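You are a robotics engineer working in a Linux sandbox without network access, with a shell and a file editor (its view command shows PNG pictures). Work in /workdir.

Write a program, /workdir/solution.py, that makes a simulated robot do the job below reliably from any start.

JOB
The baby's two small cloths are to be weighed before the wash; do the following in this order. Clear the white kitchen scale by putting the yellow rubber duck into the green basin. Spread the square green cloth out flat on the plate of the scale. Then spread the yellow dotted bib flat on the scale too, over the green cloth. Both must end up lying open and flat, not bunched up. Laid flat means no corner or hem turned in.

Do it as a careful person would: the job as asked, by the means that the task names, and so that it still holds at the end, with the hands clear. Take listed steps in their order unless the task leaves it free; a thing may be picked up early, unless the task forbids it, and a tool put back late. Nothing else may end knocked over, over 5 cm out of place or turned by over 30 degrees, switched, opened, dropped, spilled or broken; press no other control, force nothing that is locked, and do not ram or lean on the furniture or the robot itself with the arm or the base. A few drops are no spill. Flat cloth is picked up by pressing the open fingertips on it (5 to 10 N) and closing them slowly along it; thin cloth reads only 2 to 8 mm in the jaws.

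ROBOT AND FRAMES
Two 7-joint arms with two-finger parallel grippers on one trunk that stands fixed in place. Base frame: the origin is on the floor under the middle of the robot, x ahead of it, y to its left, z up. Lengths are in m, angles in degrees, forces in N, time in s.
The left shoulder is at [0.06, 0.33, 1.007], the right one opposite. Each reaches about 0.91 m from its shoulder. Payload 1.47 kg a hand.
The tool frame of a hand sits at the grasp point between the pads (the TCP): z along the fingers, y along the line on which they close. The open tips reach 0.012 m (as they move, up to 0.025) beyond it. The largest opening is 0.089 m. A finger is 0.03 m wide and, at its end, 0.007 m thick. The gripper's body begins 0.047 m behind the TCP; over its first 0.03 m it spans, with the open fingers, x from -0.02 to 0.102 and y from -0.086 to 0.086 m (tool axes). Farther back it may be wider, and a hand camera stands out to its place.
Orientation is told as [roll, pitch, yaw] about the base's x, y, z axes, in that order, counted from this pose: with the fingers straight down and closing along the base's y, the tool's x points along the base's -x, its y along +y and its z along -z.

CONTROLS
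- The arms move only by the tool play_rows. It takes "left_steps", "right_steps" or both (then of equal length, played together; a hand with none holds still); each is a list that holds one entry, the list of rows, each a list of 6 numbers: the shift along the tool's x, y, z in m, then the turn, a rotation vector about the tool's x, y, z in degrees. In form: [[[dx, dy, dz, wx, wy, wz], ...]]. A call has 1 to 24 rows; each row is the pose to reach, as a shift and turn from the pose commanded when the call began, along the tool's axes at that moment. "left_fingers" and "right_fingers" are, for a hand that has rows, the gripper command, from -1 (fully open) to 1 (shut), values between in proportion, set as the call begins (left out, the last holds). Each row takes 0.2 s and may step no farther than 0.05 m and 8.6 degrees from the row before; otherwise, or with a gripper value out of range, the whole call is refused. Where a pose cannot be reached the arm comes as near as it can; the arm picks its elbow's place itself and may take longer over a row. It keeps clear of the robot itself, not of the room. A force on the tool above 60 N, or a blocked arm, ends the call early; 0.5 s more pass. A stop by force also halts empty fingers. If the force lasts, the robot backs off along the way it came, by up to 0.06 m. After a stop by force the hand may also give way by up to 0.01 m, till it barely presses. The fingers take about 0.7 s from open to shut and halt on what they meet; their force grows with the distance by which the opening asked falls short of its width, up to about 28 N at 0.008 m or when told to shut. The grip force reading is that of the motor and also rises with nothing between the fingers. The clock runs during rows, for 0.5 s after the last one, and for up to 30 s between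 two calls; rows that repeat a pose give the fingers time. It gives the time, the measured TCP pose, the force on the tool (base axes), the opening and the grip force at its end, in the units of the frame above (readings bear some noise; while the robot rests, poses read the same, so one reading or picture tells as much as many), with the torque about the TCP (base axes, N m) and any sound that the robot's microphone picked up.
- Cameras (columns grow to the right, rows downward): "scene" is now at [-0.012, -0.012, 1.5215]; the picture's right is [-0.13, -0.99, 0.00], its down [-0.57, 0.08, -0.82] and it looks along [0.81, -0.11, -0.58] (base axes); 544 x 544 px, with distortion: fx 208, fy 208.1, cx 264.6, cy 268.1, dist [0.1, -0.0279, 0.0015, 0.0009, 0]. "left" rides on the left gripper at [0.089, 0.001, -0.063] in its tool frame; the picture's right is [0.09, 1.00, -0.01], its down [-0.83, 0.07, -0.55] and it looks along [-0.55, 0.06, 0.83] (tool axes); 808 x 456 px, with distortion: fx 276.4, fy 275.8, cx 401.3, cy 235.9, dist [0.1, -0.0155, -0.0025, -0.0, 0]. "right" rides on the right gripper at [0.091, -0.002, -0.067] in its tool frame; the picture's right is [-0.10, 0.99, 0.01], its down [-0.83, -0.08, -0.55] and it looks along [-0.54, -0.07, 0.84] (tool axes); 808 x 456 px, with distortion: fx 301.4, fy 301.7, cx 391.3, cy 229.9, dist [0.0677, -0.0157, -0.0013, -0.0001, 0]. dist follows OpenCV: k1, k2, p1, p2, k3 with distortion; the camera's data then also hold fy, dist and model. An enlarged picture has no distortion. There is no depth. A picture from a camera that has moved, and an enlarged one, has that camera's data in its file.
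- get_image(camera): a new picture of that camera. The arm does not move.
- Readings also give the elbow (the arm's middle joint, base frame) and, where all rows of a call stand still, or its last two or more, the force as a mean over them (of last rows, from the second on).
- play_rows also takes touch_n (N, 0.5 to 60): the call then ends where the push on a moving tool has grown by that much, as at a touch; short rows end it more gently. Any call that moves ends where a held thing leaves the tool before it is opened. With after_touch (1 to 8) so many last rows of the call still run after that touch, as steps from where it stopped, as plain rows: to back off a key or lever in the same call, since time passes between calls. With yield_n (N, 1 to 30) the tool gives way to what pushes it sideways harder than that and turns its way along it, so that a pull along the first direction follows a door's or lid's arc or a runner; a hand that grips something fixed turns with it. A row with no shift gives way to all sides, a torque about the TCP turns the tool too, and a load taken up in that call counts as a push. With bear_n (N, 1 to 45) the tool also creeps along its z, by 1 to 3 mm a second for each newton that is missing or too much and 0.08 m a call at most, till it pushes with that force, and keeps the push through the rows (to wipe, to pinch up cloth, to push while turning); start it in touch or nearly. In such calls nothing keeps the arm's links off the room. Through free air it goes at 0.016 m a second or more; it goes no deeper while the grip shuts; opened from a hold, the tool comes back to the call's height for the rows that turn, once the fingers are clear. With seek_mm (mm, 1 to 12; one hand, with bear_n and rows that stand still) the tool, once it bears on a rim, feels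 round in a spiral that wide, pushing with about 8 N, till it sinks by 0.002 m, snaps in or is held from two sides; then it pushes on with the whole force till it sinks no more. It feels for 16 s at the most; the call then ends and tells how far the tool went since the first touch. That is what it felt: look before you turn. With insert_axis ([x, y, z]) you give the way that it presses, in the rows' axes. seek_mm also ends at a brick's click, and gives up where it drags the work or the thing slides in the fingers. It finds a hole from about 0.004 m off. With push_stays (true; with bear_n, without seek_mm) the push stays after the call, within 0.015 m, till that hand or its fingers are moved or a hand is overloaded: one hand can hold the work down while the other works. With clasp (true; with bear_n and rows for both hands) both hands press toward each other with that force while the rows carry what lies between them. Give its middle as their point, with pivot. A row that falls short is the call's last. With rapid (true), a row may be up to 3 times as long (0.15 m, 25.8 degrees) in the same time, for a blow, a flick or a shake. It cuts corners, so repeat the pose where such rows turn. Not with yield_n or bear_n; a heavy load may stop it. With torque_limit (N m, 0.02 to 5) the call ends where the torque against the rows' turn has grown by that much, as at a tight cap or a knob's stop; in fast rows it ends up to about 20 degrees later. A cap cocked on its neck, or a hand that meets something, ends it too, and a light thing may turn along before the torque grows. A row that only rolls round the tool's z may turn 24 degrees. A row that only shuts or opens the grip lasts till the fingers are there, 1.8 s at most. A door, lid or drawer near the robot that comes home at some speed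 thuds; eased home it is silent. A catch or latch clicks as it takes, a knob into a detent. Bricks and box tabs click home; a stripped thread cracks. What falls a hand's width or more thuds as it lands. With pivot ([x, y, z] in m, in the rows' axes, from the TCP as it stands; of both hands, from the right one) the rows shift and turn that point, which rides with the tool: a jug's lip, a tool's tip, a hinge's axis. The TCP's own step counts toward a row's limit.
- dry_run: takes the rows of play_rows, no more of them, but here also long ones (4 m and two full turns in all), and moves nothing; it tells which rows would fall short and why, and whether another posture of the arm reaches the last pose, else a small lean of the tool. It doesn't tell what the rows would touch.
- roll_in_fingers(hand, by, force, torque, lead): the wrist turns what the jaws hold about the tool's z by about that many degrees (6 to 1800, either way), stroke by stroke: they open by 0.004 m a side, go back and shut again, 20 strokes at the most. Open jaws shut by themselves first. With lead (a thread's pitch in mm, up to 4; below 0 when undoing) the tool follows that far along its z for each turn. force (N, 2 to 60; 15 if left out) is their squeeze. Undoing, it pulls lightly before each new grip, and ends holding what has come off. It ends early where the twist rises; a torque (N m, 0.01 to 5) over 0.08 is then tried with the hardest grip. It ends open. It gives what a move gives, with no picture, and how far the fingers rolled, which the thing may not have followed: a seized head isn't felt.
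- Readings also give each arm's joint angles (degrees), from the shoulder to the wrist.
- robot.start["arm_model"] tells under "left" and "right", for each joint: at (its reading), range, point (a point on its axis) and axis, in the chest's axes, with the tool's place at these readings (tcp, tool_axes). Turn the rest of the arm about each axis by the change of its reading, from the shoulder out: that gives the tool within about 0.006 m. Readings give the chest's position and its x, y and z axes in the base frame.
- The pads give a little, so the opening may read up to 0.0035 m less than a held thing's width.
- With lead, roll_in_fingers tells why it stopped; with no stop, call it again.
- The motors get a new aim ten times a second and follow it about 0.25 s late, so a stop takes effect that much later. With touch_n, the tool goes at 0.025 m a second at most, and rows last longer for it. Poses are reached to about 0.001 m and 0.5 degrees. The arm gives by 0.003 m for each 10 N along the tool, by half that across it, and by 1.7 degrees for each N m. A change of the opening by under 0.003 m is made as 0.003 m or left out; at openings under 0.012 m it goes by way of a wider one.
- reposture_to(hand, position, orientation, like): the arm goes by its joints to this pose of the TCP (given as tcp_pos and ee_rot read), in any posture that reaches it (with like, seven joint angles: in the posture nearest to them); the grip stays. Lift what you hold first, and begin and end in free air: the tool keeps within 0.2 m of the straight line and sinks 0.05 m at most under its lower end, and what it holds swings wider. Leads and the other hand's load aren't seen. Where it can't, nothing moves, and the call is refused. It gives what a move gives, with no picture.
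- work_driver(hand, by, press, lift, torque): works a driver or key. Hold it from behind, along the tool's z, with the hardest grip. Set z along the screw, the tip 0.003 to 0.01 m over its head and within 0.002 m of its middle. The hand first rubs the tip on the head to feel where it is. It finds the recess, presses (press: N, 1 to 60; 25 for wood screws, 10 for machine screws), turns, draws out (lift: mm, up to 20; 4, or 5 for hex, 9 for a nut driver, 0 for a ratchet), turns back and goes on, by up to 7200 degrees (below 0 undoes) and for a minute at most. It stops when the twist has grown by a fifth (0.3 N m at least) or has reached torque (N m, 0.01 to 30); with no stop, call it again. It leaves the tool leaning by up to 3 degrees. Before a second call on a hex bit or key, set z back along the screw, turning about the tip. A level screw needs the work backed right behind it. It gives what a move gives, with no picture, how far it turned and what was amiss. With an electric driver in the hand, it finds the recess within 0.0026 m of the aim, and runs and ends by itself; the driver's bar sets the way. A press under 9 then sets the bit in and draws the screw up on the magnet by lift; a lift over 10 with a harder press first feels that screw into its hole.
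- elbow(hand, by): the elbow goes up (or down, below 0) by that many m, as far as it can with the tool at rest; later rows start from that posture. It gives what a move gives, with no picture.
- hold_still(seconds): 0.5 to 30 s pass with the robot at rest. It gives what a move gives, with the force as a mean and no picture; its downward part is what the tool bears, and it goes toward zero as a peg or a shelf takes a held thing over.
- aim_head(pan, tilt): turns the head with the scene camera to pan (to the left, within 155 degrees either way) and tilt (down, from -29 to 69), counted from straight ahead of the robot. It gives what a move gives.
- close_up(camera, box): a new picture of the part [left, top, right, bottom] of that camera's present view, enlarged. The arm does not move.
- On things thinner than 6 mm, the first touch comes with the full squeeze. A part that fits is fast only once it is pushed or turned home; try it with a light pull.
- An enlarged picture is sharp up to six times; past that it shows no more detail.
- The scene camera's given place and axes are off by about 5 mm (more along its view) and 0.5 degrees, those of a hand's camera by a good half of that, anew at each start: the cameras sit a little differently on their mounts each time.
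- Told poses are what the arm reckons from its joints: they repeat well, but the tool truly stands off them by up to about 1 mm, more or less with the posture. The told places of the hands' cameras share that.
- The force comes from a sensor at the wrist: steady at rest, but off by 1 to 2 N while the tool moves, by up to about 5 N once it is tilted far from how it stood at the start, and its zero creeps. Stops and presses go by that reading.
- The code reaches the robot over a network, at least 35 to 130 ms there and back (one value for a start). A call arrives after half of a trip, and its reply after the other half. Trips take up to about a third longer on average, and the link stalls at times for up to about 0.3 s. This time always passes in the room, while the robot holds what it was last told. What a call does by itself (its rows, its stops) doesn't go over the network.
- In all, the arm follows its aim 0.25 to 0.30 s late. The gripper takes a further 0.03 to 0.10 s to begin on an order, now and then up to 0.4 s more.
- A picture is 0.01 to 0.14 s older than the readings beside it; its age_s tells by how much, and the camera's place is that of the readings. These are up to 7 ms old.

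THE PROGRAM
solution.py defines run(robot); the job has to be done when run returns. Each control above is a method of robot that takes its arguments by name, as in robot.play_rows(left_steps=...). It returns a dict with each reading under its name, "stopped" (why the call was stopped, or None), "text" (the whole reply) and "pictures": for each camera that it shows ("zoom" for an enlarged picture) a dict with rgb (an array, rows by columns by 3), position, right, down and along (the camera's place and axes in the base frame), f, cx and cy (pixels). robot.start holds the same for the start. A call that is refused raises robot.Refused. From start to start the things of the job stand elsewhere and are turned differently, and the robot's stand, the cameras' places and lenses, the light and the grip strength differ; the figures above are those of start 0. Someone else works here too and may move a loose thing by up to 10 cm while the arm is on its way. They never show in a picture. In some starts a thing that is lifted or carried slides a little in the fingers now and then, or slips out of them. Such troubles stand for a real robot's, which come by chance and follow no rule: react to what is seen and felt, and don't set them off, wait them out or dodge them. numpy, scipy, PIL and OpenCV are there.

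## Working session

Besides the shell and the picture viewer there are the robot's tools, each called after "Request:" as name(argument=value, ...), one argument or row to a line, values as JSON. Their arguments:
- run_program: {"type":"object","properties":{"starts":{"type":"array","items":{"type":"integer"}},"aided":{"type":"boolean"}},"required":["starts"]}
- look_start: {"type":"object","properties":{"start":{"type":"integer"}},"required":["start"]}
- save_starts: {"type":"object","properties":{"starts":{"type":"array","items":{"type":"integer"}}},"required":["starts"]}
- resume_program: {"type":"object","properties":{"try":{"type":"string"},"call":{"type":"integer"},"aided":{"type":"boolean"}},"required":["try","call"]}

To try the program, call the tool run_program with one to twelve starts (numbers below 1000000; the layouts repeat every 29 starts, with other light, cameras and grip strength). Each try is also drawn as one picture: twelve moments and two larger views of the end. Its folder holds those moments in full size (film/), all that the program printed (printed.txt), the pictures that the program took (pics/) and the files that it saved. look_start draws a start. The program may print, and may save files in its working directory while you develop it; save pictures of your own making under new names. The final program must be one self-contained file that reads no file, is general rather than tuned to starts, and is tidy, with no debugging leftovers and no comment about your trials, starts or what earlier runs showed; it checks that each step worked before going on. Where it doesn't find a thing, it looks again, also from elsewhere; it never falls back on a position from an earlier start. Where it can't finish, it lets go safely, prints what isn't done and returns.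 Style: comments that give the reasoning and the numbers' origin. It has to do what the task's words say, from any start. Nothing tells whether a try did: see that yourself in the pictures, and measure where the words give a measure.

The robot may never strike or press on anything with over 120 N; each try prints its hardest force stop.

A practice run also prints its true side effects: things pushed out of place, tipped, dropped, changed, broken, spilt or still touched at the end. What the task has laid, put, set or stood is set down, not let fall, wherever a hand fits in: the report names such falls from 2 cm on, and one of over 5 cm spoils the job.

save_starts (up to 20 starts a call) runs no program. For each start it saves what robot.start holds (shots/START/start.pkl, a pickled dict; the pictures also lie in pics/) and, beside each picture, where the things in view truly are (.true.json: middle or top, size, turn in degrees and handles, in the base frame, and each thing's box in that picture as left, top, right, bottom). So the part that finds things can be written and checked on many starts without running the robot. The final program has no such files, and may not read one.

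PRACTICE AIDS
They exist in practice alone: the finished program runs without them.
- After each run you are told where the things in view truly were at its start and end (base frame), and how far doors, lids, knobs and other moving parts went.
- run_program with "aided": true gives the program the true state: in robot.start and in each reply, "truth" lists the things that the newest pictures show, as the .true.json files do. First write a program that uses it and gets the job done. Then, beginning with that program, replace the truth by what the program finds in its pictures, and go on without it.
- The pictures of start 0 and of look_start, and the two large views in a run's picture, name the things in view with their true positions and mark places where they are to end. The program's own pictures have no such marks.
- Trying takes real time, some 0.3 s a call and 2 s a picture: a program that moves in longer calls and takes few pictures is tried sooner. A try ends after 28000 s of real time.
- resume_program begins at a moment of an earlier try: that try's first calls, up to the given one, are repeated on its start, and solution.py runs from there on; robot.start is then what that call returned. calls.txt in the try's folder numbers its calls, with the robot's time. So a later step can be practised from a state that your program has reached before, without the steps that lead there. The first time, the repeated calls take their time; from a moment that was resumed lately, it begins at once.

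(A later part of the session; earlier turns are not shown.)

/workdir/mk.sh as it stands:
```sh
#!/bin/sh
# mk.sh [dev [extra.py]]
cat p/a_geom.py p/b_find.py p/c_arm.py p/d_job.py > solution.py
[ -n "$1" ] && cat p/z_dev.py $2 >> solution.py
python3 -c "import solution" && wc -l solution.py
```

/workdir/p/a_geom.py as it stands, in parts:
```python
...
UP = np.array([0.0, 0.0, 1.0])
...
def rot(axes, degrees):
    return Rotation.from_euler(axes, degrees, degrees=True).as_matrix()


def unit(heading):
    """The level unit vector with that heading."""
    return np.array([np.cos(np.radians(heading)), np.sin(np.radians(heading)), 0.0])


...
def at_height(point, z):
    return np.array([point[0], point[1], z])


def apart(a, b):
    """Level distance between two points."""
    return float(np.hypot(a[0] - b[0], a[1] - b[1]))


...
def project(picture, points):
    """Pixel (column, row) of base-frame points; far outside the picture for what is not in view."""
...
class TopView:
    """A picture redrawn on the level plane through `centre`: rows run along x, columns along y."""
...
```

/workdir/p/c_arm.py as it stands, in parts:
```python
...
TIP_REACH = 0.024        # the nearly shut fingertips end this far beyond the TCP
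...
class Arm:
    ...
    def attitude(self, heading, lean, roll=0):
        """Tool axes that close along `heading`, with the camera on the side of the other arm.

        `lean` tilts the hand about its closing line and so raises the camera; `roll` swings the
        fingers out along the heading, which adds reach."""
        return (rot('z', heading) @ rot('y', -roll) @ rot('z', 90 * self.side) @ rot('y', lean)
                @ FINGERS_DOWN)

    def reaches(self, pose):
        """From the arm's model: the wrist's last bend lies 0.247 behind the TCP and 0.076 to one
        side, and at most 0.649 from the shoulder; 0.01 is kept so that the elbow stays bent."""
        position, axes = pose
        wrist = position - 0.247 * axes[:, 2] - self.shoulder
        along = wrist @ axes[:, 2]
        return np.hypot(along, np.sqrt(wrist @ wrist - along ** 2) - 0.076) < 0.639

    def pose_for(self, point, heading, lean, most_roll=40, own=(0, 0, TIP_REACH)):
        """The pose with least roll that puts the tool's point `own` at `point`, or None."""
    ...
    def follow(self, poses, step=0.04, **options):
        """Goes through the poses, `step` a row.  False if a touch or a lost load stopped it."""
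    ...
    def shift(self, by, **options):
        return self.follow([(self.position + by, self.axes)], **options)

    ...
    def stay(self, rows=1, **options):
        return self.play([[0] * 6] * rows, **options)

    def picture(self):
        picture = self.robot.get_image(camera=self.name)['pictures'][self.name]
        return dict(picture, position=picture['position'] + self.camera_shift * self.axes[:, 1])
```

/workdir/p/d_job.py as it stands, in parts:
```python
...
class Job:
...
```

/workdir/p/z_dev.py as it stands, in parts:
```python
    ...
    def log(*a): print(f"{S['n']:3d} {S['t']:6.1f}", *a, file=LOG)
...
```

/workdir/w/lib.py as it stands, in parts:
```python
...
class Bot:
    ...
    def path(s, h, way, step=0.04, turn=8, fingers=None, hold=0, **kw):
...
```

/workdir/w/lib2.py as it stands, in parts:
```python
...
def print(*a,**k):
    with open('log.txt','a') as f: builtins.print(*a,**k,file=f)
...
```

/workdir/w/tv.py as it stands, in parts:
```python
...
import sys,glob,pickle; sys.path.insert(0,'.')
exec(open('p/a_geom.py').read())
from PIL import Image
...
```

View /workdir/w/o.png

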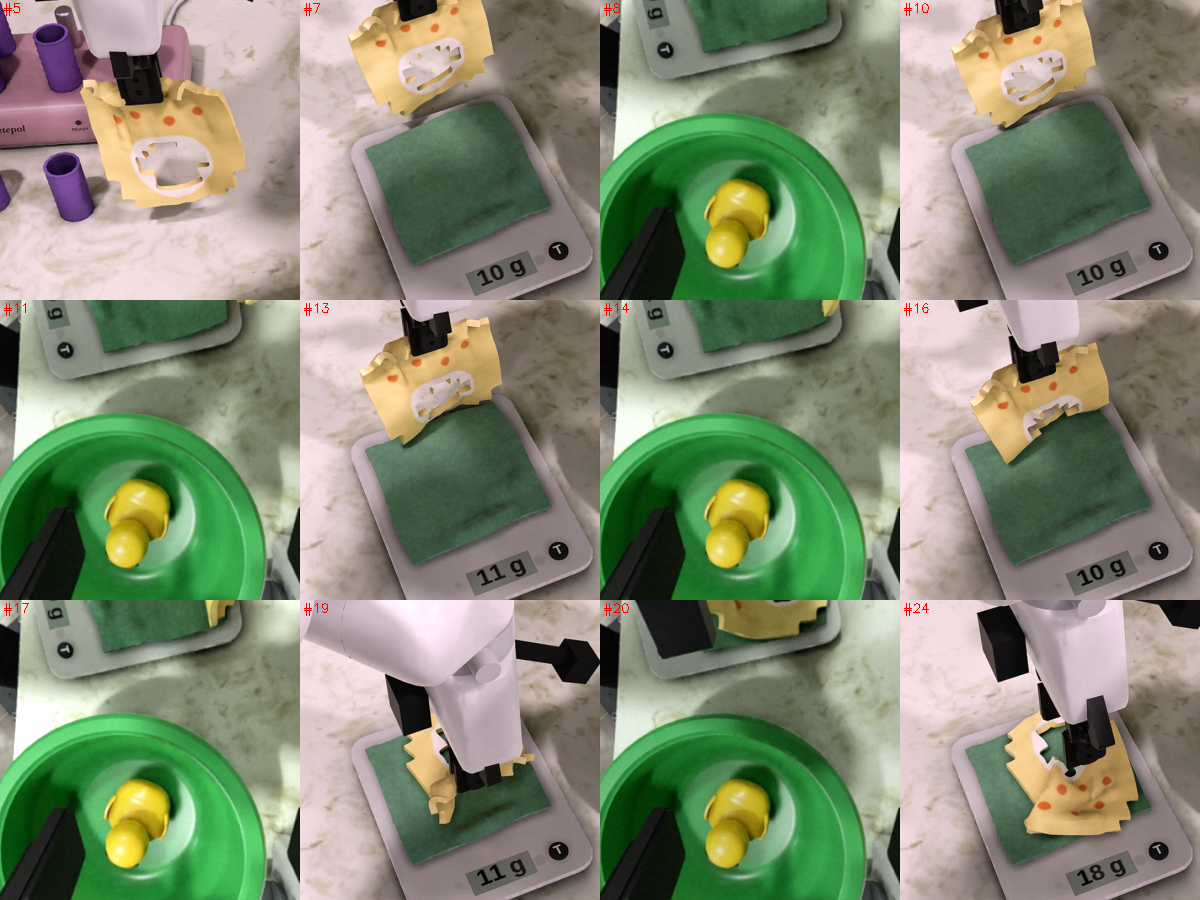

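```bash
cd /workdir && cat > w/x4.py <<'E'
def snap(robot, point, half=0.12):
    whole = robot.get_image(camera='scene')['pictures']['scene'] if not hasattr(snap, 'w') else snap.w; snap.w = whole
    c = project(whole, np.array([point]))[0]; r = half / np.linalg.norm(point - whole['position']) * whole['f']
    return robot.close_up(camera='scene', box=[int(c[0]-r), int(c[1]-r), int(c[0]+r), int(c[1]+r)])
def experiment(robot, log, T):
    j = Job(robot); arm = j.left; robot.get_image(camera='scene')
    pan = np.array(T['kitchen scale pan']['top']); h = T['kitchen scale pan']['yaw'] + 90; bed = pan[2] + 0.008
    oc = np.array(T['wiping cloth']['own_corners']); L = apart(oc[0], oc[1]) / 0.130 * 0.1435; hang = L + 0.005 - 0.034
    h0 = arm.reply['left_ee_rot'][2] - 90
    grip = arm.position - TIP_REACH * UP; inward = unit(h0); high = bed + hang + 0.022
    arm.follow([arm.pose_for(p, h0, 0) for p in (grip + 0.005 * inward + 0.04 * UP, at_height(grip + 0.05 * inward, high))], step=0.013)
    ahead, side = unit(h), unit(h + 90); hem = at_height(pan - 0.004 * ahead, bed) + ahead * L / 2
    def P(along, up, roll=0, lat=0, yaw=0):
        ax = arm.attitude(h + yaw, 0, roll); return hem + ahead * along + UP * up + side * lat - ax @ (0, 0, TIP_REACH), ax
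    old = [(0.012, hang + 0.022), (0.008, hang + 0.012), (-0.025, hang - 0.015), (0.015 - hang, 0.04), (-hang, 0.017)]
    def arc(d, x0=0.0, sag=0.0): return [(x0, hang + 0.022)] + [(x0 - (d + x0) * min(1, t / 50) - (hang + 0.002 - sag * np.sin(np.radians(t * 2.2))) * np.sin(np.radians(t)), (hang + 0.002 - sag * np.sin(np.radians(t * 2.2))) * np.cos(np.radians(t))) for t in (0, 14, 28, 42, 56, 70, 82)]
    R = lambda way, r: [(*w, r) for w in way]
    V = dict(old=old, arc10=arc(0.01), arc20=arc(0.02), roll35=R(old, 35), roll35arc=R(arc(0.01), 35), rollm25=R(old, -25), oldDrag=old[:3] + [(-hang, 0.04), (-hang - 0.02, 0.017)],
             wig=old[:2] + [(*(np.array(old[2]) * (1 - s) + s * np.array(old[3])), 0, 0, 14 * (-1) ** k) for k, s in enumerate(np.linspace(0, 1, 5))] + old[4:],
             flip=[(-L - a, u) for a, u in old])
    for k, way in V.items():
        arm.follow([P(*way[0])], step=0.013); arm.stay(3)
        arm.follow([P(*w) for w in way[1:]], step=0.010)
        if k == 'flip': arm.stay(opening=0.042); arm.shift(0.04 * UP)
        arm.picture(); b = T['baby bib']; c = (np.array(b['own_corners']) - pan) @ rot('z', h)
        log('REC', k, b['lies_open'], (c * 1e3).round().astype(int).tolist(), 'G', T['wiping cloth']['lies_open'], ((np.mean(T['wiping cloth']['own_corners'], 0) - pan) @ rot('z', h) * 1e3).round()[:2])
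        if k != 'flip': arm.follow([P(0.015 - hang, 0.05), P(-0.025, hang), P(-0.01, hang + 0.03)], step=0.013)
E
./mk.sh dev w/x4.py
```

```text
1114 solution.py
```

Request:
resume_program(
  try="013_start10",
  call=84,
  aided=true,
)

```text
start 10: the program ran to its end; ended at 243 s after 49 calls; force stops 0; side effects: none; picture: runs/015_start10/film.png
truly, at the start (base frame, m): rubber duck middle [0.482, 0.062, 0.819], turned -66.0 degrees; drip basin middle [0.521, -0.191, 0.813], turned -75.0 degrees; wiping cloth middle [0.669, 0.068, 0.769], its own corners [[0.601, 0.135, 0.769], [0.603, 0.005, 0.769], [0.733, 0.003, 0.771], [0.731, 0.133, 0.769]], 100% lying open; kitchen scale pan top [0.482, 0.062, 0.783], turned -66.0 degrees; baby bib middle [0.656, 0.229, 0.769], its own corners [[0.589, 0.274, 0.769], [0.604, 0.174, 0.769], [0.726, 0.186, 0.769], [0.711, 0.286, 0.769]], 100% lying open; kitchen scale middle [0.466, 0.056, 0.774], turned -66.0 degrees; kitchen scale tare button middle [0.413, -0.025, 0.784], slid to -0.0 (shut 0.0, open 0.002); heated roller middle [0.672, 0.325, 0.794], turned -93.0 degrees
truly, at the end (base frame, m): rubber duck middle [0.525, -0.183, 0.805], turned -97.0 degrees; drip basin middle [0.522, -0.191, 0.813], turned -75.0 degrees; wiping cloth middle [0.485, 0.065, 0.786], its own corners [[0.395, 0.096, 0.786], [0.453, -0.02, 0.787], [0.57, 0.033, 0.789], [0.513, 0.15, 0.786]], 100% lying open; kitchen scale pan top [0.482, 0.062, 0.783], turned -66.0 degrees; baby bib middle [0.486, 0.06, 0.792], its own corners [[0.518, 0.13, 0.792], [0.557, 0.043, 0.791], [0.451, -0.011, 0.8], [0.41, 0.075, 0.791]], 100% lying open; kitchen scale middle [0.466, 0.056, 0.774], turned -66.0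 degrees; kitchen scale tare button middle [0.413, -0.025, 0.784], slid to -0.0 (shut 0.0, open 0.002); heated roller middle [0.672, 0.325, 0.794], turned -93.0 degrees; roller heater switch middle [0.754, 0.279, 0.796], turned to -0.0 degrees (shut 0.0, open 18.0); baby clothes washer timer middle [0.676, -0.232, 0.804], turned to 0.0 degrees (shut 0.0, open 270.0); heated roller middle [0.681, 0.405, 0.794], turned -85.0 degrees; heated roller middle [0.789, 0.348, 0.846], turned -85.0 degrees; roller heater middle [0.814, 0.351, 0.813], turned -85.0 degrees; teething ring middle [0.603, 0.473, 0.772]; top right drawer unit drawer middle [0.599, -0.187, 0.551], slid to 0.0 (shut 0.0, open 0.468); baby clothes washer middle [0.826, -0.218, 0.887], turned -85.0 degrees
truly, parts that move: kitchen scale tare button slides from 0 (shut) to 2 (open) mm: -0 at the start, -0 to -0 on the way, -0 at the end; roller heater switch turns from 0 (shut) to 18 (open) degrees: -0 at the start, -0 to -0 on the way, -0 at the end; baby clothes washer timer turns from 0 (shut) to 270 (open) degrees: 0 at the start, 0 to 0 on the way, 0 at the end; baby clothes washer lid turns from 0 (shut) to 100 (open) degrees: -0 at the start, -0 to -0 on the way, -0 at the end; top right drawer unit drawer slides from 0 (shut) to 468 (open) mm: 0 at the start, 0 to 0 on the way, 0 at the end
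```

Request:
resume_program(
  try="013_start9",
  call=55,
  aided=true,
)

```text
start 9: the program ran to its end; ended at 209 s after 49 calls; force stops 0; side effects: none; picture: runs/016_start9/film.png
truly, at the start (base frame, m): rubber duck middle [0.599, -0.046, 0.803], turned -77.0 degrees; drip basin middle [0.597, -0.302, 0.798], turned -106.0 degrees; wiping cloth middle [0.792, -0.048, 0.754], its own corners [[0.732, 0.024, 0.754], [0.723, -0.105, 0.755], [0.85, -0.118, 0.756], [0.859, 0.01, 0.754]], 100% lying open; kitchen scale pan top [0.599, -0.046, 0.768], turned -77.0 degrees; baby bib middle [0.794, 0.111, 0.754], its own corners [[0.732, 0.16, 0.754], [0.738, 0.061, 0.754], [0.859, 0.063, 0.754], [0.853, 0.162, 0.754]], 100% lying open; kitchen scale tare button middle [0.517, -0.118, 0.769], slid to -0.0 (shut 0.0, open 0.002); kitchen scale middle [0.583, -0.05, 0.76], turned -77.0 degrees
truly, at the end (base frame, m): rubber duck middle [0.596, -0.296, 0.79], turned -77.0 degrees; drip basin middle [0.597, -0.302, 0.798], turned -106.0 degrees; wiping cloth middle [0.595, -0.05, 0.771], its own corners [[0.516, -0.002, 0.771], [0.546, -0.123, 0.772], [0.671, -0.097, 0.773], [0.64, 0.026, 0.771]], 100% lying open; kitchen scale pan top [0.599, -0.046, 0.768], turned -77.0 degrees; baby bib middle [0.601, -0.05, 0.779], its own corners [[0.647, 0.01, 0.776], [0.663, -0.08, 0.776], [0.552, -0.11, 0.787], [0.534, -0.019, 0.777]], 93% lying open; kitchen scale middle [0.583, -0.05, 0.76], turned -77.0 degrees; kitchen scale tare button middle [0.517, -0.118, 0.769], slid to -0.0 (shut 0.0, open 0.002); roller heater switch middle [0.895, 0.151, 0.781], turned to -0.0 degrees (shut 0.0, open 18.0); baby clothes washer timer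 middle [0.774, -0.344, 0.789], turned to 0.0 degrees (shut 0.0, open 270.0); heated roller middle [0.852, 0.221, 0.779], turned -98.0 degrees; heated roller middle [0.834, 0.281, 0.779], turned -90.0 degrees; heated roller middle [0.935, 0.217, 0.831], turned -90.0 degrees; top right drawer unit drawer middle [0.702, -0.293, 0.54], slid to 0.0 (shut 0.0, open 0.462); baby clothes washer middle [0.922, -0.343, 0.871], turned -90.0 degrees; roller heater middle [0.96, 0.217, 0.798], turned -90.0 degrees; teething ring middle [0.763, 0.355, 0.758]
truly, parts that move: kitchen scale tare button slides from 0 (shut) to 2 (open) mm: -0 at the start, -0 to -0 on the way, -0 at the end; baby clothes washer timer turns from 0 (shut) to 270 (open) degrees: 0 at the start, 0 to 0 on the way, 0 at the end; roller heater switch turns from 0 (shut) to 18 (open) degrees: -0 at the start, -0 to -0 on the way, -0 at the end; baby clothes washer lid turns from 0 (shut) to 100 (open) degrees: -0 at the start, -0 to -0 on the way, -0 at the end; top right drawer unit drawer slides from 0 (shut) to 462 (open) mm: 0 at the start, 0 to 0 on the way, 0 at the end; second right drawer unit drawer slides from 0 (shut) to 462 (open) mm: 0 at the start, 0 to 0 on the way, 0 at the end; third right drawer unit drawer slides from 0 (shut) to 462 (open) mm: 0 at the start, 0 to 0 on the way, 0 at the end; ultrasonic cleaner start button slides from 0 (shut) to 4 (open) mm: -0 at the start, -0 to -0 on the way, -0 at the end
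```

```bash
cd /workdir && grep -h "REC\|Error" runs/01[56]_*/log.txt | cut -c15-200
```

```text
 old 0.81 [[-60, 32, 17], [-55, -45, 34], [56, -59, 8], [52, 35, 8]] G 1.0 [3. 2.]
 arc10 0.79 [[-74, 38, 22], [-69, -45, 32], [36, -60, 8], [35, 35, 8]] G 1.0 [3. 2.]
 arc20 0.76 [[-83, 39, 21], [-79, -44, 31], [24, -57, 8], [21, 38, 8]] G 1.0 [3. 2.]
 roll35 0.93 [[-59, 42, 14], [-59, -45, 28], [57, -56, 8], [61, 39, 8]] G 1.0 [3. 2.]
 roll35arc 0.8 [[-75, 39, 19], [-70, -46, 26], [39, -55, 8], [39, 40, 8]] G 1.0 [3. 2.]
 rollm25 0.86 [[-51, 46, 33], [-46, -47, 33], [55, -52, 8], [55, 42, 8]] G 1.0 [2. 2.]
 oldDrag 0.91 [[-76, 45, 27], [-71, -47, 31], [39, -50, 8], [37, 45, 8]] G 1.0 [2. 2.]
 wig 0.91 [[-57, 44, 27], [-52, -47, 34], [58, -52, 8], [57, 44, 8]] G 1.0 [1. 2.]
 flip 1.0 [[61, 47, 9], [61, -48, 8], [-58, -54, 17], [-60, 41, 8]] G 1.0 [2. 2.]
 old 0.76 [[-55, 42, 16], [-56, -36, 16], [52, -50, 8], [57, 39, 8]] G 1.0 [-4. -2.]
 arc10 0.78 [[-68, 45, 23], [-75, -37, 24], [33, -56, 8], [38, 39, 8]] G 1.0 [-5. -2.]
 arc20 0.78 [[-77, 45, 22], [-85, -37, 24], [25, -55, 8], [30, 38, 8]] G 1.0 [-5. -2.]
 roll35 0.8 [[-57, 46, 16], [-51, -37, 10], [55, -45, 8], [57, 43, 8]] G 1.0 [-5. -2.]
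 roll35arc 0.76 [[-63, 50, 24], [-71, -38, 15], [35, -47, 8], [35, 43, 8]] G 1.0 [-5. -2.]
 rollm25 0.24 [[45, 49, 151], [32, -34, 150], [55, -48, 40], [58, 38, 37]] G 1.0 [-5. -2.]
 oldDrag 0.91 [[-74, 47, 22], [-80, -40, 20], [36, -53, 15], [38, 39, 20]] G 0.91 [-10.  -2.]
 wig 0.88 [[-54, 46, 19], [-58, -40, 20], [56, -51, 9], [58, 40, 8]] G 0.99 [-7. -2.]
 flip 0.93 [[59, 44, 8], [55, -48, 8], [-60, -52, 19], [-57, 41, 9]] G 1.0 [-6. -2.]
```

```bash
cd /workdir && cat > w/tv2.py <<'E'
# tv2.py cols glob [a b] -> rectified top views (scale frame) of all hand pictures
import sys,glob,pickle; sys.path.insert(0,'.')
exec(open('p/a_geom.py').read())
from PIL import Image
ims=[]; cols=int(sys.argv[1]); W=int(sys.argv[3])
for f in sorted(glob.glob(f'runs/{sys.argv[2]}_*/shots.pkl')):
    L=[x for x in pickle.load(open(f,'rb')) if x[1]['rgb'].shape[1]==808]
    for n,p,t,tag in L[slice(*map(int,sys.argv[4:])) if sys.argv[4:] else slice(None)]:
        pan=np.array(t['kitchen scale pan']['top'])
        v=TopView(p,at_height(pan,pan[2]+0.009),0.10,0.001); im=np.ascontiguousarray(v.rgb.clip(0,255).astype(np.uint8)[::-1,::-1])
        im=cv2.warpAffine(im,cv2.getRotationMatrix2D((100,100),-(t['kitchen scale pan']['yaw']+90),1.1),(201,201)); im=cv2.resize(im,(W,W))
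        cv2.putText(im,f"#{n} {t['baby bib']['lies_open']}",(3,12),0,0.4,(255,0,0),1); ims.append(im)
while len(ims)%cols: ims.append(ims[0]*0)
Image.fromarray(np.vstack([np.hstack(ims[i:i+cols]) for i in range(0,len(ims),cols)])).save('w/o.png')
E
python3 w/tv2.py 9 '01[56]' 160
```

```text
(no output)
```

View /workdir/w/o.png

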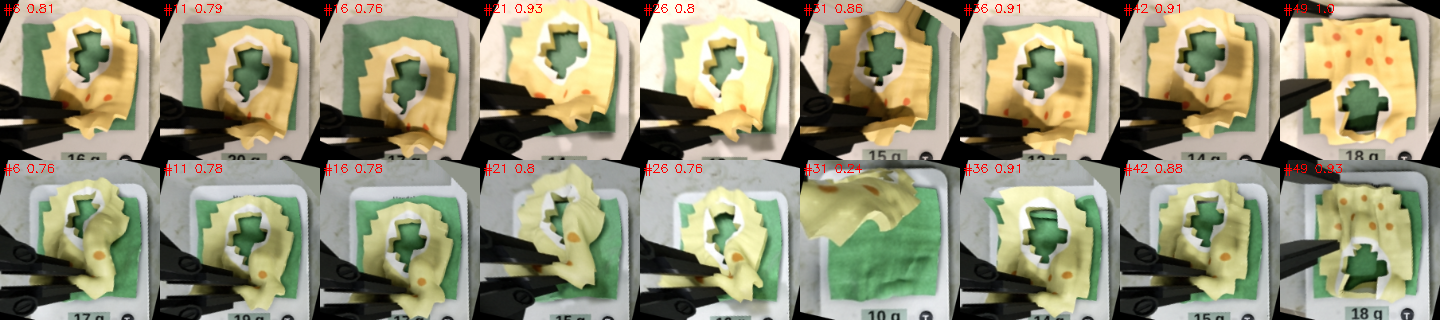

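```bash
cd /workdir && cat > w/x5.py <<'E'
def experiment(robot, log, T):
    import os
    rng = np.random.default_rng(int.from_bytes(os.urandom(4), 'little'))
    j = Job(robot); arm = j.left; robot.get_image(camera='scene')
    pan = np.array(T['kitchen scale pan']['top']); h = T['kitchen scale pan']['yaw'] + 90; bed = pan[2] + 0.008
    oc = np.array(T['wiping cloth']['own_corners']); L = apart(oc[0], oc[1]) / 0.130 * 0.1435; hang = L + 0.005 - 0.034
    h0 = arm.reply['left_ee_rot'][2] - 90
    grip = arm.position - TIP_REACH * UP; inward = unit(h0); high = bed + hang + 0.022
    arm.follow([arm.pose_for(p, h0, 0) for p in (grip + 0.005 * inward + 0.04 * UP, at_height(grip + 0.05 * inward, high))], step=0.013)
    ahead, side = unit(h), unit(h + 90)
    def P(along, up, roll=0, lat=0, yaw=0):
        for r in range(int(roll), 70):
            ax = arm.attitude(h + yaw, 0, r); p = hem + ahead * along + UP * up + side * lat - ax @ (0, 0, TIP_REACH), ax
            if arm.reaches(p): return p
    def path(kind, roll=0, wig=0, lat=0):
        pts = dict(old=[(-0.025, hang - 0.015), (0.015 - hang, 0.04)], steep=[(-0.012, hang - 0.02), (-0.04, hang - 0.062), (0.022 - hang, 0.028)])[kind]
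        s = np.linspace(0, len(pts) - 1, 5); pts = np.array(pts)
        mid = [(np.interp(x, range(len(pts)), pts[:, 0]), np.interp(x, range(len(pts)), pts[:, 1]), roll * (1, 1, 0.8, 0.5, 0.2)[k], lat * (-1) ** k, wig * (-1) ** k) for k, x in enumerate(s)]
        return [(0.012, hang + 0.022, roll), (0.008 - 0.0003 * roll, hang + 0.012, roll)] + mid + [(-hang, 0.017)]
    o = path('old'); st = path('steep')
    V = dict(old=o, steep=st, wig=path('old', wig=14), steepwig=path('steep', wig=14), roll35=path('old', 35), roll35wig=path('old', 35, 14), roll55steep=path('steep', 55),
             lat=path('old', lat=0.014), pump=o[:7] + [(-0.045, 0.045)] + o[6:], fast=o)
    for k in [k for _ in range(3) for k in rng.permutation(list(V))]:
        way = V[k]; g = np.mean(T['wiping cloth']['own_corners'], 0); hem = at_height(g - 0.010 * ahead, bed) + ahead * L / 2
        arm.follow([P(*way[0])], step=0.013); arm.stay(3)
        arm.follow([P(*w) for w in way[1:]], step=0.03 if k == 'fast' else 0.010)
        arm.picture(); b = T['baby bib']; c = (np.array(b['own_corners']) - pan) @ rot('z', h)
        log('REC', k, b['lies_open'], round(1e3 * (c[3, 1] - c[2, 1])), T['wiping cloth']['lies_open'])
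        arm.follow([P(0.015 - hang, 0.05), P(-0.025, hang), P(-0.01, hang + 0.03)], step=0.013)
E
cat > w/rec3.py <<'E'
import sys,glob,collections
for f in sorted(glob.glob(f'runs/{sys.argv[1]}_*/log.txt')):
    D=collections.defaultdict(list)
    for l in open(f):
        p=l.split()
        if 'Error' in l: print(l)
        if p[2:3]==['REC']: D[p[3]].append(f"{float(p[4])*100:.0f}#{p[0]}"+('' if p[6]=='1.0' else f'G{p[6]}'))
    print(f.split('/')[1], '; '.join(k+' '+' '.join(v) for k,v in sorted(D.items())))
E
./mk.sh dev w/x5.py
```

```text
1116 solution.py
```

Request:
resume_program(
  try="013_start10",
  call=84,
  aided=true,
)

```text
start 10: the program ran to its end; ended at 491 s after 167 calls; force stops 0; side effects: bib is still touched; picture: runs/017_start10/film.png
truly, at the start (base frame, m): rubber duck middle [0.482, 0.062, 0.819], turned -66.0 degrees; drip basin middle [0.521, -0.191, 0.813], turned -75.0 degrees; wiping cloth middle [0.669, 0.068, 0.769], its own corners [[0.601, 0.135, 0.769], [0.603, 0.005, 0.769], [0.733, 0.003, 0.771], [0.731, 0.133, 0.769]], 100% lying open; kitchen scale pan top [0.482, 0.062, 0.783], turned -66.0 degrees; baby bib middle [0.656, 0.229, 0.769], its own corners [[0.589, 0.274, 0.769], [0.604, 0.174, 0.769], [0.726, 0.186, 0.769], [0.711, 0.286, 0.769]], 100% lying open; kitchen scale middle [0.466, 0.056, 0.774], turned -66.0 degrees; kitchen scale tare button middle [0.413, -0.025, 0.784], slid to -0.0 (shut 0.0, open 0.002); heated roller middle [0.672, 0.325, 0.794], turned -93.0 degrees
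truly, at the end (base frame, m): rubber duck middle [0.525, -0.183, 0.805], turned -97.0 degrees; drip basin middle [0.522, -0.191, 0.813], turned -75.0 degrees; wiping cloth middle [0.409, 0.033, 0.785], its own corners [[0.329, 0.083, 0.781], [0.365, -0.04, 0.768], [0.486, -0.016, 0.789], [0.455, 0.11, 0.786]], 100% lying open; kitchen scale pan top [0.482, 0.062, 0.783], turned -66.0 degrees; baby bib middle [0.459, 0.055, 0.884], its own corners [[0.423, 0.086, 0.939], [0.48, 0.014, 0.94], [0.482, 0.014, 0.824], [0.438, 0.093, 0.824]], 17% lying open; kitchen scale middle [0.466, 0.056, 0.774], turned -66.0 degrees; heated roller middle [0.672, 0.325, 0.794], turned -93.0 degrees; baby clothes washer timer middle [0.676, -0.232, 0.804], turned to 0.0 degrees (shut 0.0, open 270.0); heated roller middle [0.796, 0.278, 0.846], turned -85.0 degrees; heated roller middle [0.681, 0.405, 0.794], turned -85.0 degrees
truly, parts that move: kitchen scale tare button slides from 0 (shut) to 2 (open) mm: -0 at the start, -0 to -0 on the way, -0 at the end; roller heater switch turns from 0 (shut) to 18 (open) degrees: -0 at the start, -0 to -0 on the way, -0 at the end; baby clothes washer timer turns from 0 (shut) to 270 (open) degrees: 0 at the start, 0 to 0 on the way, 0 at the end; baby clothes washer lid turns from 0 (shut) to 100 (open) degrees: -0 at the start, -0 to -0 on the way, -0 at the end; top right drawer unit drawer slides from 0 (shut) to 468 (open) mm: 0 at the start, 0 to 0 on the way, 0 at the end
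```

Request:
resume_program(
  try="013_start9",
  call=55,
  aided=true,
)

```text
start 9: the program ran to its end; ended at 455 s after 167 calls; force stops 0; side effects: bib is still touched; picture: runs/018_start9/film.png
truly, at the start (base frame, m): rubber duck middle [0.599, -0.046, 0.803], turned -77.0 degrees; drip basin middle [0.597, -0.302, 0.798], turned -106.0 degrees; wiping cloth middle [0.792, -0.048, 0.754], its own corners [[0.732, 0.024, 0.754], [0.723, -0.105, 0.755], [0.85, -0.118, 0.756], [0.859, 0.01, 0.754]], 100% lying open; kitchen scale pan top [0.599, -0.046, 0.768], turned -77.0 degrees; baby bib middle [0.794, 0.111, 0.754], its own corners [[0.732, 0.16, 0.754], [0.738, 0.061, 0.754], [0.859, 0.063, 0.754], [0.853, 0.162, 0.754]], 100% lying open; kitchen scale tare button middle [0.517, -0.118, 0.769], slid to -0.0 (shut 0.0, open 0.002); kitchen scale middle [0.583, -0.05, 0.76], turned -77.0 degrees
truly, at the end (base frame, m): rubber duck middle [0.596, -0.296, 0.79], turned -77.0 degrees; drip basin middle [0.597, -0.302, 0.798], turned -106.0 degrees; wiping cloth middle [0.57, -0.056, 0.771], its own corners [[0.497, 0.001, 0.771], [0.513, -0.123, 0.774], [0.64, -0.113, 0.773], [0.625, 0.014, 0.771]], 100% lying open; kitchen scale pan top [0.599, -0.046, 0.768], turned -77.0 degrees; baby bib middle [0.617, -0.047, 0.866], its own corners [[0.588, -0.011, 0.916], [0.6, -0.081, 0.914], [0.626, -0.089, 0.809], [0.62, -0.006, 0.808]], 24% lying open; kitchen scale middle [0.583, -0.05, 0.76], turned -77.0 degrees; kitchen scale tare button middle [0.517, -0.118, 0.769], slid to -0.0 (shut 0.0, open 0.002); baby clothes washer timer middle [0.774, -0.344, 0.789], turned to 0.0 degrees (shut 0.0, open 270.0);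 heated roller middle [0.852, 0.221, 0.779], turned -98.0 degrees; heated roller middle [0.834, 0.281, 0.779], turned -90.0 degrees; baby clothes washer lid middle [0.919, -0.343, 0.994], turned to -0.0 degrees (shut 0.0, open 100.0); baby clothes washer middle [0.922, -0.343, 0.871], turned -90.0 degrees
truly, parts that move: kitchen scale tare button slides from 0 (shut) to 2 (open) mm: -0 at the start, -0 to -0 on the way, -0 at the end; roller heater switch turns from 0 (shut) to 18 (open) degrees: -0 at the start, -0 to -0 on the way, -0 at the end; baby clothes washer timer turns from 0 (shut) to 270 (open) degrees: 0 at the start, 0 to 0 on the way, 0 at the end; ultrasonic cleaner lid turns from 0 (shut) to 100 (open) degrees: -0 at the start, -0 to -0 on the way, -0 at the end; baby clothes washer lid turns from 0 (shut) to 100 (open) degrees: -0 at the start, -0 to -0 on the way, -0 at the end; top right drawer unit drawer slides from 0 (shut) to 462 (open) mm: 0 at the start, 0 to 0 on the way, 0 at the end
```

```bash
cd /workdir && python3 w/rec3.py '01[78]'
```

```text
017_start10 fast 80#45 83#67 85#166; lat 78#7 77#95 78#145; old 84#35 85#83 83#156; pump 85#13 82#101 90#128; roll35 77#40 83#106 83#122; roll35wig 81#51 80#62 88#139; roll55steep 81#30 85#78 92#133; steep 79#56 86#111 83#161; steepwig 76#25 83#89 82#117; wig 80#19 88#73 83#151
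018_start9 fast 78#40 74#88 77#127G0.97; lat 73#35 69#94G0.99 68#161G0.98; old 79#56G0.99 74#99G0.99 82#122G0.97; pump 81#29 81#111G0.98 79#144G0.97; roll35 76#12 69#61 65#166; roll35wig 77#46 67#105 68#155; roll55steep 62#51 70#83 62#132; steep 77#23 79#78 81#149G0.98; steepwig 80#7 76#67 83#117G0.97; wig 82#18 78#73 77#138G0.99
```

```bash
cd /workdir && python3 - <<'E'
s=open('w/x5.py').read()
i=s.index("    V = dict(old"); 
s=s[:i]+'''    def arc(d, sag=0.0): return [(0, hang + 0.022)] + [(- d * min(1, t / 50) - (hang + 0.002 - sag * np.sin(np.radians(t * 2.2))) * np.sin(np.radians(t)), (hang + 0.002 - sag * np.sin(np.radians(t * 2.2))) * np.cos(np.radians(t))) for t in (0, 14, 28, 42, 56, 70, 82)]
    V = dict(old=o, late=o[:3] + [(-hang, 0.04), (-hang - 0.018, 0.017)], arc=arc(0.012), steeplate=st[:7] + [(-hang - 0.018, 0.017)],
             early=o[:2] + [(-0.01, hang - 0.004), (-0.05, hang - 0.018), (0.005 - hang, 0.04), (-hang - 0.012, 0.017)],
             roll=path('old', 25)[:7] + [(-hang - 0.012, 0.017)])
    def F(along, up, roll=0, lat=0, yaw=0): return P(-along, up, -roll, lat, yaw)
    for k in [k for _ in range(2) for k in rng.permutation(list(V))]:
        way = V[k]; g = np.mean(T['wiping cloth']['own_corners'], 0); hem = at_height(g + 0.010 * ahead, bed) - ahead * L / 2
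        arm.follow([F(*way[0])], step=0.013); arm.stay(3)
        arm.follow([F(*w) for w in way[1:]], step=0.010)
        arm.picture(); b = T['baby bib']; c = (np.array(b['own_corners']) - pan) @ rot('z', h)
        log('REC', k, b['lies_open'], round(1e3 * (c[3, 1] - c[2, 1])), T['wiping cloth']['lies_open'])
        arm.follow([F(0.015 - hang, 0.05), F(-0.025, hang), F(-0.01, hang + 0.03)], step=0.013)
'''
open('w/x6.py','w').write(s)
E
./mk.sh dev w/x6.py
```

```text
1119 solution.py
```

Request:
resume_program(
  try="013_start10",
  call=84,
  aided=true,
)

```text
start 10: the program ran to its end; ended at 277 s after 62 calls; force stops 0; side effects: bib is still touched; picture: runs/019_start10/film.png
truly, at the start (base frame, m): rubber duck middle [0.482, 0.062, 0.819], turned -66.0 degrees; drip basin middle [0.521, -0.191, 0.813], turned -75.0 degrees; wiping cloth middle [0.669, 0.068, 0.769], its own corners [[0.601, 0.135, 0.769], [0.603, 0.005, 0.769], [0.733, 0.003, 0.771], [0.731, 0.133, 0.769]], 100% lying open; kitchen scale pan top [0.482, 0.062, 0.783], turned -66.0 degrees; baby bib middle [0.656, 0.229, 0.769], its own corners [[0.589, 0.274, 0.769], [0.604, 0.174, 0.769], [0.726, 0.186, 0.769], [0.711, 0.286, 0.769]], 100% lying open; kitchen scale middle [0.466, 0.056, 0.774], turned -66.0 degrees; kitchen scale tare button middle [0.413, -0.025, 0.784], slid to -0.0 (shut 0.0, open 0.002); heated roller middle [0.672, 0.325, 0.794], turned -93.0 degrees
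truly, at the end (base frame, m): rubber duck middle [0.525, -0.183, 0.805], turned -97.0 degrees; drip basin middle [0.522, -0.191, 0.813], turned -75.0 degrees; wiping cloth middle [0.517, 0.077, 0.785], its own corners [[0.426, 0.106, 0.786], [0.488, -0.009, 0.786], [0.603, 0.048, 0.782], [0.542, 0.162, 0.782]], 100% lying open; kitchen scale pan top [0.482, 0.062, 0.783], turned -66.0 degrees; baby bib middle [0.469, 0.054, 0.887], its own corners [[0.443, 0.095, 0.939], [0.484, 0.01, 0.94], [0.482, 0.005, 0.83], [0.44, 0.091, 0.829]], 20% lying open; kitchen scale middle [0.466, 0.056, 0.774], turned -66.0 degrees; heated roller middle [0.672, 0.325, 0.794], turned -93.0 degrees; baby clothes washer timer middle [0.676, -0.232, 0.804], turned to 0.0 degrees (shut 0.0, open 270.0); roller heater switch middle [0.754, 0.279, 0.796], turned to -0.0 degrees (shut 0.0, open 18.0); heated roller middle [0.796, 0.278, 0.846], turned -85.0 degrees; heated roller middle [0.681, 0.405, 0.794], turned -85.0 degrees
truly, parts that move: kitchen scale tare button slides from 0 (shut) to 2 (open) mm: -0 at the start, -0 to -0 on the way, -0 at the end; roller heater switch turns from 0 (shut) to 18 (open) degrees: -0 at the start, -0 to -0 on the way, -0 at the end; baby clothes washer timer turns from 0 (shut) to 270 (open) degrees: 0 at the start, 0 to 0 on the way, 0 at the end; top right drawer unit drawer slides from 0 (shut) to 468 (open) mm: 0 at the start, 0 to 0 on the way, 0 at the end; baby clothes washer lid turns from 0 (shut) to 100 (open) degrees: -0 at the start, -0 to -0 on the way, -0 at the end
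```

Request:
resume_program(
  try="013_start9",
  call=55,
  aided=true,
)

```text
start 9: the program ran to its end; ended at 243 s after 63 calls; force stops 0; side effects: bib is still touched; picture: runs/020_start9/film.png
truly, at the start (base frame, m): rubber duck middle [0.599, -0.046, 0.803], turned -77.0 degrees; drip basin middle [0.597, -0.302, 0.798], turned -106.0 degrees; wiping cloth middle [0.792, -0.048, 0.754], its own corners [[0.732, 0.024, 0.754], [0.723, -0.105, 0.755], [0.85, -0.118, 0.756], [0.859, 0.01, 0.754]], 100% lying open; kitchen scale pan top [0.599, -0.046, 0.768], turned -77.0 degrees; baby bib middle [0.794, 0.111, 0.754], its own corners [[0.732, 0.16, 0.754], [0.738, 0.061, 0.754], [0.859, 0.063, 0.754], [0.853, 0.162, 0.754]], 100% lying open; kitchen scale tare button middle [0.517, -0.118, 0.769], slid to -0.0 (shut 0.0, open 0.002); kitchen scale middle [0.583, -0.05, 0.76], turned -77.0 degrees
truly, at the end (base frame, m): rubber duck middle [0.596, -0.296, 0.79], turned -77.0 degrees; drip basin middle [0.597, -0.302, 0.798], turned -106.0 degrees; wiping cloth middle [0.597, -0.05, 0.771], its own corners [[0.517, -0.003, 0.771], [0.549, -0.124, 0.771], [0.673, -0.097, 0.773], [0.642, 0.026, 0.771]], 100% lying open; kitchen scale pan top [0.599, -0.046, 0.768], turned -77.0 degrees; baby bib middle [0.549, -0.063, 0.868], its own corners [[0.531, -0.015, 0.913], [0.536, -0.101, 0.919], [0.546, -0.111, 0.811], [0.538, -0.023, 0.808]], 20% lying open; kitchen scale middle [0.583, -0.05, 0.76], turned -77.0 degrees; kitchen scale tare button middle [0.517, -0.118, 0.769], slid to -0.0 (shut 0.0, open 0.002); baby clothes washer timer middle [0.774, -0.344, 0.789], turned to 0.0 degrees (shut 0.0, open 270.0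); roller heater switch middle [0.895, 0.151, 0.781], turned to -0.0 degrees (shut 0.0, open 18.0); heated roller middle [0.852, 0.221, 0.779], turned -98.0 degrees
truly, parts that move: kitchen scale tare button slides from 0 (shut) to 2 (open) mm: -0 at the start, -0 to -0 on the way, -0 at the end; roller heater switch turns from 0 (shut) to 18 (open) degrees: -0 at the start, -0 to -0 on the way, -0 at the end; baby clothes washer timer turns from 0 (shut) to 270 (open) degrees: 0 at the start, 0 to 0 on the way, 0 at the end; ultrasonic cleaner lid turns from 0 (shut) to 100 (open) degrees: -0 at the start, -0 to -0 on the way, -0 at the end; top right drawer unit drawer slides from 0 (shut) to 462 (open) mm: 0 at the start, 0 to 0 on the way, 0 at the end; baby clothes washer lid turns from 0 (shut) to 100 (open) degrees: -0 at the start, -0 to -0 on the way, -0 at the end
```

```bash
cd /workdir && python3 w/rec3.py '019'; python3 w/rec3.py '020'; python3 w/tv2.py 6 '019' 170; cp w/o.png w/o1.png; python3 w/tv2.py 6 '020' 170; python3 -c "
import cv2,numpy as np; cv2.imwrite('w/o.png',np.vstack([cv2.imread('w/o1.png'),cv2.imread('w/o.png')]))"
```

```text
019_start10 arc 76#31 75#56; early 85#26 86#51; late 87#21 86#41; old 76#16 83#36; roll 84#6 84#61; steeplate 86#11 85#46
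020_start9 arc 77#27 77#52; early 84#22 83#62; late 86#7 86#42; old 83#17 75#57; roll 87#32 84#47; steeplate 86#12 85#37
```

View /workdir/w/o.png

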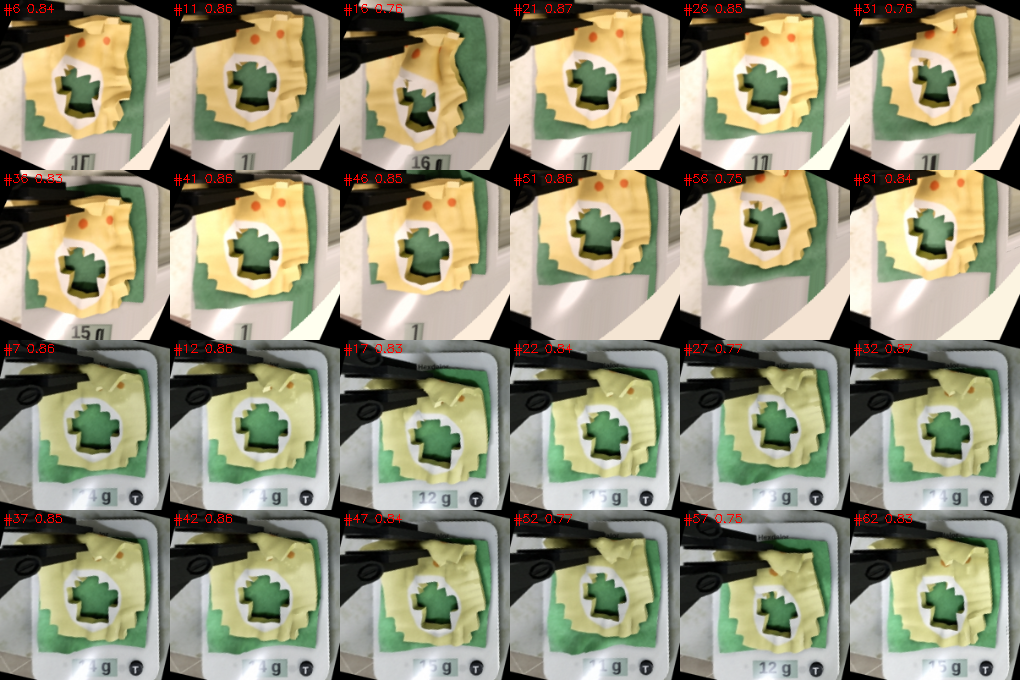

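```bash
cd /workdir && python3 - <<'E'
s=open('w/x5.py').read()
i=s.index("    V = dict(old"); 
s=s[:i]+'''    V = {f'late{d}': o[:3] + [(0.018 - d / 1e3 - hang, 0.04), (-hang - d / 1e3, 0.017)] for d in (10, 18)}
    V.update({f'steep{d}': st[:7] + [(-hang - d / 1e3, 0.017)] for d in (10, 18)})
    for k in [k for _ in range(3) for k in rng.permutation(list(V))]:
      for sg in (1, -1):
        F = lambda along, up, roll=0, lat=0, yaw=0: P(sg * along, up, sg * roll, lat, yaw)
        way = V[k]; g = np.mean(T['wiping cloth']['own_corners'], 0); hem = at_height(g - sg * 0.008 * ahead, bed) + sg * ahead * L / 2
        arm.follow([F(*way[0])], step=0.013); arm.stay(3)
        arm.follow([F(*w) for w in way[1:]], step=0.010)
        arm.picture(); b = T['baby bib']; c = (np.array(b['own_corners']) - np.mean(T['wiping cloth']['own_corners'], 0)) @ rot('z', h)
        log('REC', 'NF'[sg < 0] + k, b['lies_open'], round(1e3 * (sg * c[2:, 0].mean() - 0.062 * L / 0.1435)), T['wiping cloth']['lies_open'])
        arm.follow([F(0.015 - hang, 0.05), F(-0.025, hang), F(-0.01, hang + 0.03)], step=0.013)
'''
open('w/x7.py','w').write(s)
r=open('w/rec3.py').read().replace('#{p[0]}"','({p[5]})"'); open('w/rec3.py','w').write(r)
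E
./mk.sh dev w/x7.py; for r in 011_start9 011_start10 011_start3; do grep -A5 "look_at bib" runs/$r/log.txt | head -6 | tail -1 | cut -c1-110; done
```

```text
1118 solution.py
 53  109.5    . l 1 [0.7425, 0.1085, 0.7797] [-0.6, 4.0, 92.0] [0.9, -0.4, 6.4] 0.0061 4.0 
 51   91.8    . l 1 [0.5995, 0.2247, 0.794] [-0.3, 4.2, 97.0] [0.7, 0.2, 6.0] 0.0076 2.7 
 60  106.0    . l 1 [0.6171, 0.1602, 0.7777] [-0.5, 3.9, 97.3] [0.8, 0.7, 6.2] 0.0039 28.3 
```

Request:
resume_program(
  try="013_start10",
  call=84,
  aided=true,
)

```text
start 10: the program ran to its end; ended at 440 s after 122 calls; force stops 0; side effects: bib is still touched; picture: runs/021_start10/film.png
truly, at the start (base frame, m): rubber duck middle [0.482, 0.062, 0.819], turned -66.0 degrees; drip basin middle [0.521, -0.191, 0.813], turned -75.0 degrees; wiping cloth middle [0.669, 0.068, 0.769], its own corners [[0.601, 0.135, 0.769], [0.603, 0.005, 0.769], [0.733, 0.003, 0.771], [0.731, 0.133, 0.769]], 100% lying open; kitchen scale pan top [0.482, 0.062, 0.783], turned -66.0 degrees; baby bib middle [0.656, 0.229, 0.769], its own corners [[0.589, 0.274, 0.769], [0.604, 0.174, 0.769], [0.726, 0.186, 0.769], [0.711, 0.286, 0.769]], 100% lying open; kitchen scale middle [0.466, 0.056, 0.774], turned -66.0 degrees; kitchen scale tare button middle [0.413, -0.025, 0.784], slid to -0.0 (shut 0.0, open 0.002); heated roller middle [0.672, 0.325, 0.794], turned -93.0 degrees
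truly, at the end (base frame, m): rubber duck middle [0.525, -0.183, 0.805], turned -97.0 degrees; drip basin middle [0.522, -0.191, 0.813], turned -75.0 degrees; wiping cloth middle [0.485, 0.065, 0.786], its own corners [[0.395, 0.097, 0.786], [0.454, -0.02, 0.786], [0.571, 0.034, 0.789], [0.514, 0.15, 0.786]], 100% lying open; kitchen scale pan top [0.482, 0.062, 0.783], turned -66.0 degrees; baby bib middle [0.437, 0.04, 0.887], its own corners [[0.405, 0.079, 0.936], [0.449, -0.002, 0.941], [0.452, -0.01, 0.831], [0.409, 0.074, 0.827]], 20% lying open; kitchen scale middle [0.466, 0.056, 0.774], turned -66.0 degrees; baby clothes washer timer middle [0.676, -0.232, 0.804], turned to 0.0 degrees (shut 0.0, open 270.0); heated roller middle [0.672, 0.325, 0.794], turned -93.0 degrees; roller heater switch middle [0.754, 0.279, 0.796], turned to -0.0 degrees (shut 0.0, open 18.0); heated roller middle [0.796, 0.278, 0.846], turned -85.0 degrees
truly, parts that move: kitchen scale tare button slides from 0 (shut) to 2 (open) mm: -0 at the start, -0 to -0 on the way, -0 at the end; roller heater switch turns from 0 (shut) to 18 (open) degrees: -0 at the start, -0 to -0 on the way, -0 at the end; baby clothes washer timer turns from 0 (shut) to 270 (open) degrees: 0 at the start, 0 to 0 on the way, 0 at the end; baby clothes washer lid turns from 0 (shut) to 100 (open) degrees: -0 at the start, -0 to -0 on the way, -0 at the end; top right drawer unit drawer slides from 0 (shut) to 468 (open) mm: 0 at the start, 0 to 0 on the way, 0 at the end
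```

Request:
resume_program(
  try="013_start9",
  call=55,
  aided=true,
)

```text
start 9: the program ran to its end; ended at 404 s after 122 calls; force stops 0; side effects: bib is still touched; picture: runs/022_start9/film.png
truly, at the start (base frame, m): rubber duck middle [0.599, -0.046, 0.803], turned -77.0 degrees; drip basin middle [0.597, -0.302, 0.798], turned -106.0 degrees; wiping cloth middle [0.792, -0.048, 0.754], its own corners [[0.732, 0.024, 0.754], [0.723, -0.105, 0.755], [0.85, -0.118, 0.756], [0.859, 0.01, 0.754]], 100% lying open; kitchen scale pan top [0.599, -0.046, 0.768], turned -77.0 degrees; baby bib middle [0.794, 0.111, 0.754], its own corners [[0.732, 0.16, 0.754], [0.738, 0.061, 0.754], [0.859, 0.063, 0.754], [0.853, 0.162, 0.754]], 100% lying open; kitchen scale tare button middle [0.517, -0.118, 0.769], slid to -0.0 (shut 0.0, open 0.002); kitchen scale middle [0.583, -0.05, 0.76], turned -77.0 degrees
truly, at the end (base frame, m): rubber duck middle [0.596, -0.296, 0.79], turned -77.0 degrees; drip basin middle [0.597, -0.302, 0.798], turned -106.0 degrees; wiping cloth middle [0.596, -0.05, 0.771], its own corners [[0.516, -0.003, 0.771], [0.548, -0.124, 0.771], [0.672, -0.097, 0.773], [0.641, 0.026, 0.771]], 100% lying open; kitchen scale pan top [0.599, -0.046, 0.768], turned -77.0 degrees; baby bib middle [0.546, -0.064, 0.868], its own corners [[0.526, -0.016, 0.915], [0.531, -0.101, 0.919], [0.543, -0.114, 0.811], [0.538, -0.025, 0.807]], 19% lying open; kitchen scale tare button middle [0.517, -0.118, 0.769], slid to -0.0 (shut 0.0, open 0.002); kitchen scale middle [0.583, -0.05, 0.76], turned -77.0 degrees; baby clothes washer timer middle [0.774, -0.344, 0.789], turned to 0.0 degrees (shut 0.0, open 270.0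); roller heater switch middle [0.895, 0.151, 0.781], turned to -0.0 degrees (shut 0.0, open 18.0); heated roller middle [0.852, 0.221, 0.779], turned -98.0 degrees
truly, parts that move: kitchen scale tare button slides from 0 (shut) to 2 (open) mm: -0 at the start, -0 to -0 on the way, -0 at the end; roller heater switch turns from 0 (shut) to 18 (open) degrees: -0 at the start, -0 to -0 on the way, -0 at the end; baby clothes washer timer turns from 0 (shut) to 270 (open) degrees: 0 at the start, 0 to 0 on the way, 0 at the end; ultrasonic cleaner lid turns from 0 (shut) to 100 (open) degrees: -0 at the start, -0 to -0 on the way, -0 at the end; baby clothes washer lid turns from 0 (shut) to 100 (open) degrees: -0 at the start, -0 to -0 on the way, -0 at the end; top right drawer unit drawer slides from 0 (shut) to 462 (open) mm: 0 at the start, 0 to 0 on the way, 0 at the end
```

```bash
cd /workdir && python3 w/rec3.py '02[12]'
```

```text
021_start10 Flate10 86(-24) 87(-23) 81(-25); Flate18 86(-31) 83(-33) 78(-34); Fsteep10 88(-22) 88(-23) 88(-24); Fsteep18 88(-30) 87(-30) 87(-31); Nlate10 93(-18) 91(-18) 88(-20); Nlate18 83(-24) 91(-27) 92(-26); Nsteep10 91(-17) 91(-19) 91(-17); Nsteep18 93(-25) 91(-26) 93(-25)
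022_start9 Flate10 84(-22) 85(-20) 84(-21); Flate18 80(-31) 86(-26) 85(-28); Fsteep10 83(-20) 82(-21) 83(-21); Fsteep18 84(-27) 83(-28) 84(-26); Nlate10 93(-15) 93(-15) 93(-13); Nlate18 80(-25) 92(-23) 94(-22); Nsteep10 87(-16) 92(-14) 93(-15); Nsteep18 91(-24) 92(-23) 92(-23)
```

```bash
cd /workdir && python3 - <<'E'
s=open('w/x7.py').read()
s=s.replace("for d in (10, 18)}\n","for d in (10,)}\n").replace("for d in (10, 18)})","for d in (0, 5, 10)})")
s=s.replace("""    for k in [k for _ in range(3) for k in rng.permutation(list(V))]:
      for sg in (1, -1):""","""    for k, sgs in [(k, (1,)) for k in 'steep10 steep0 steep5 late10'.split() * 3] + [('steep5', (-1, 1)), ('steep0', (-1, 1))] * 2:
      for sg in sgs:""").replace("'NF'[sg < 0] + k","'NF'[sg < 0] * len(sgs) + k")
open('w/x8.py','w').write(s)
E
./mk.sh dev w/x8.py
```

```text
1118 solution.py
```

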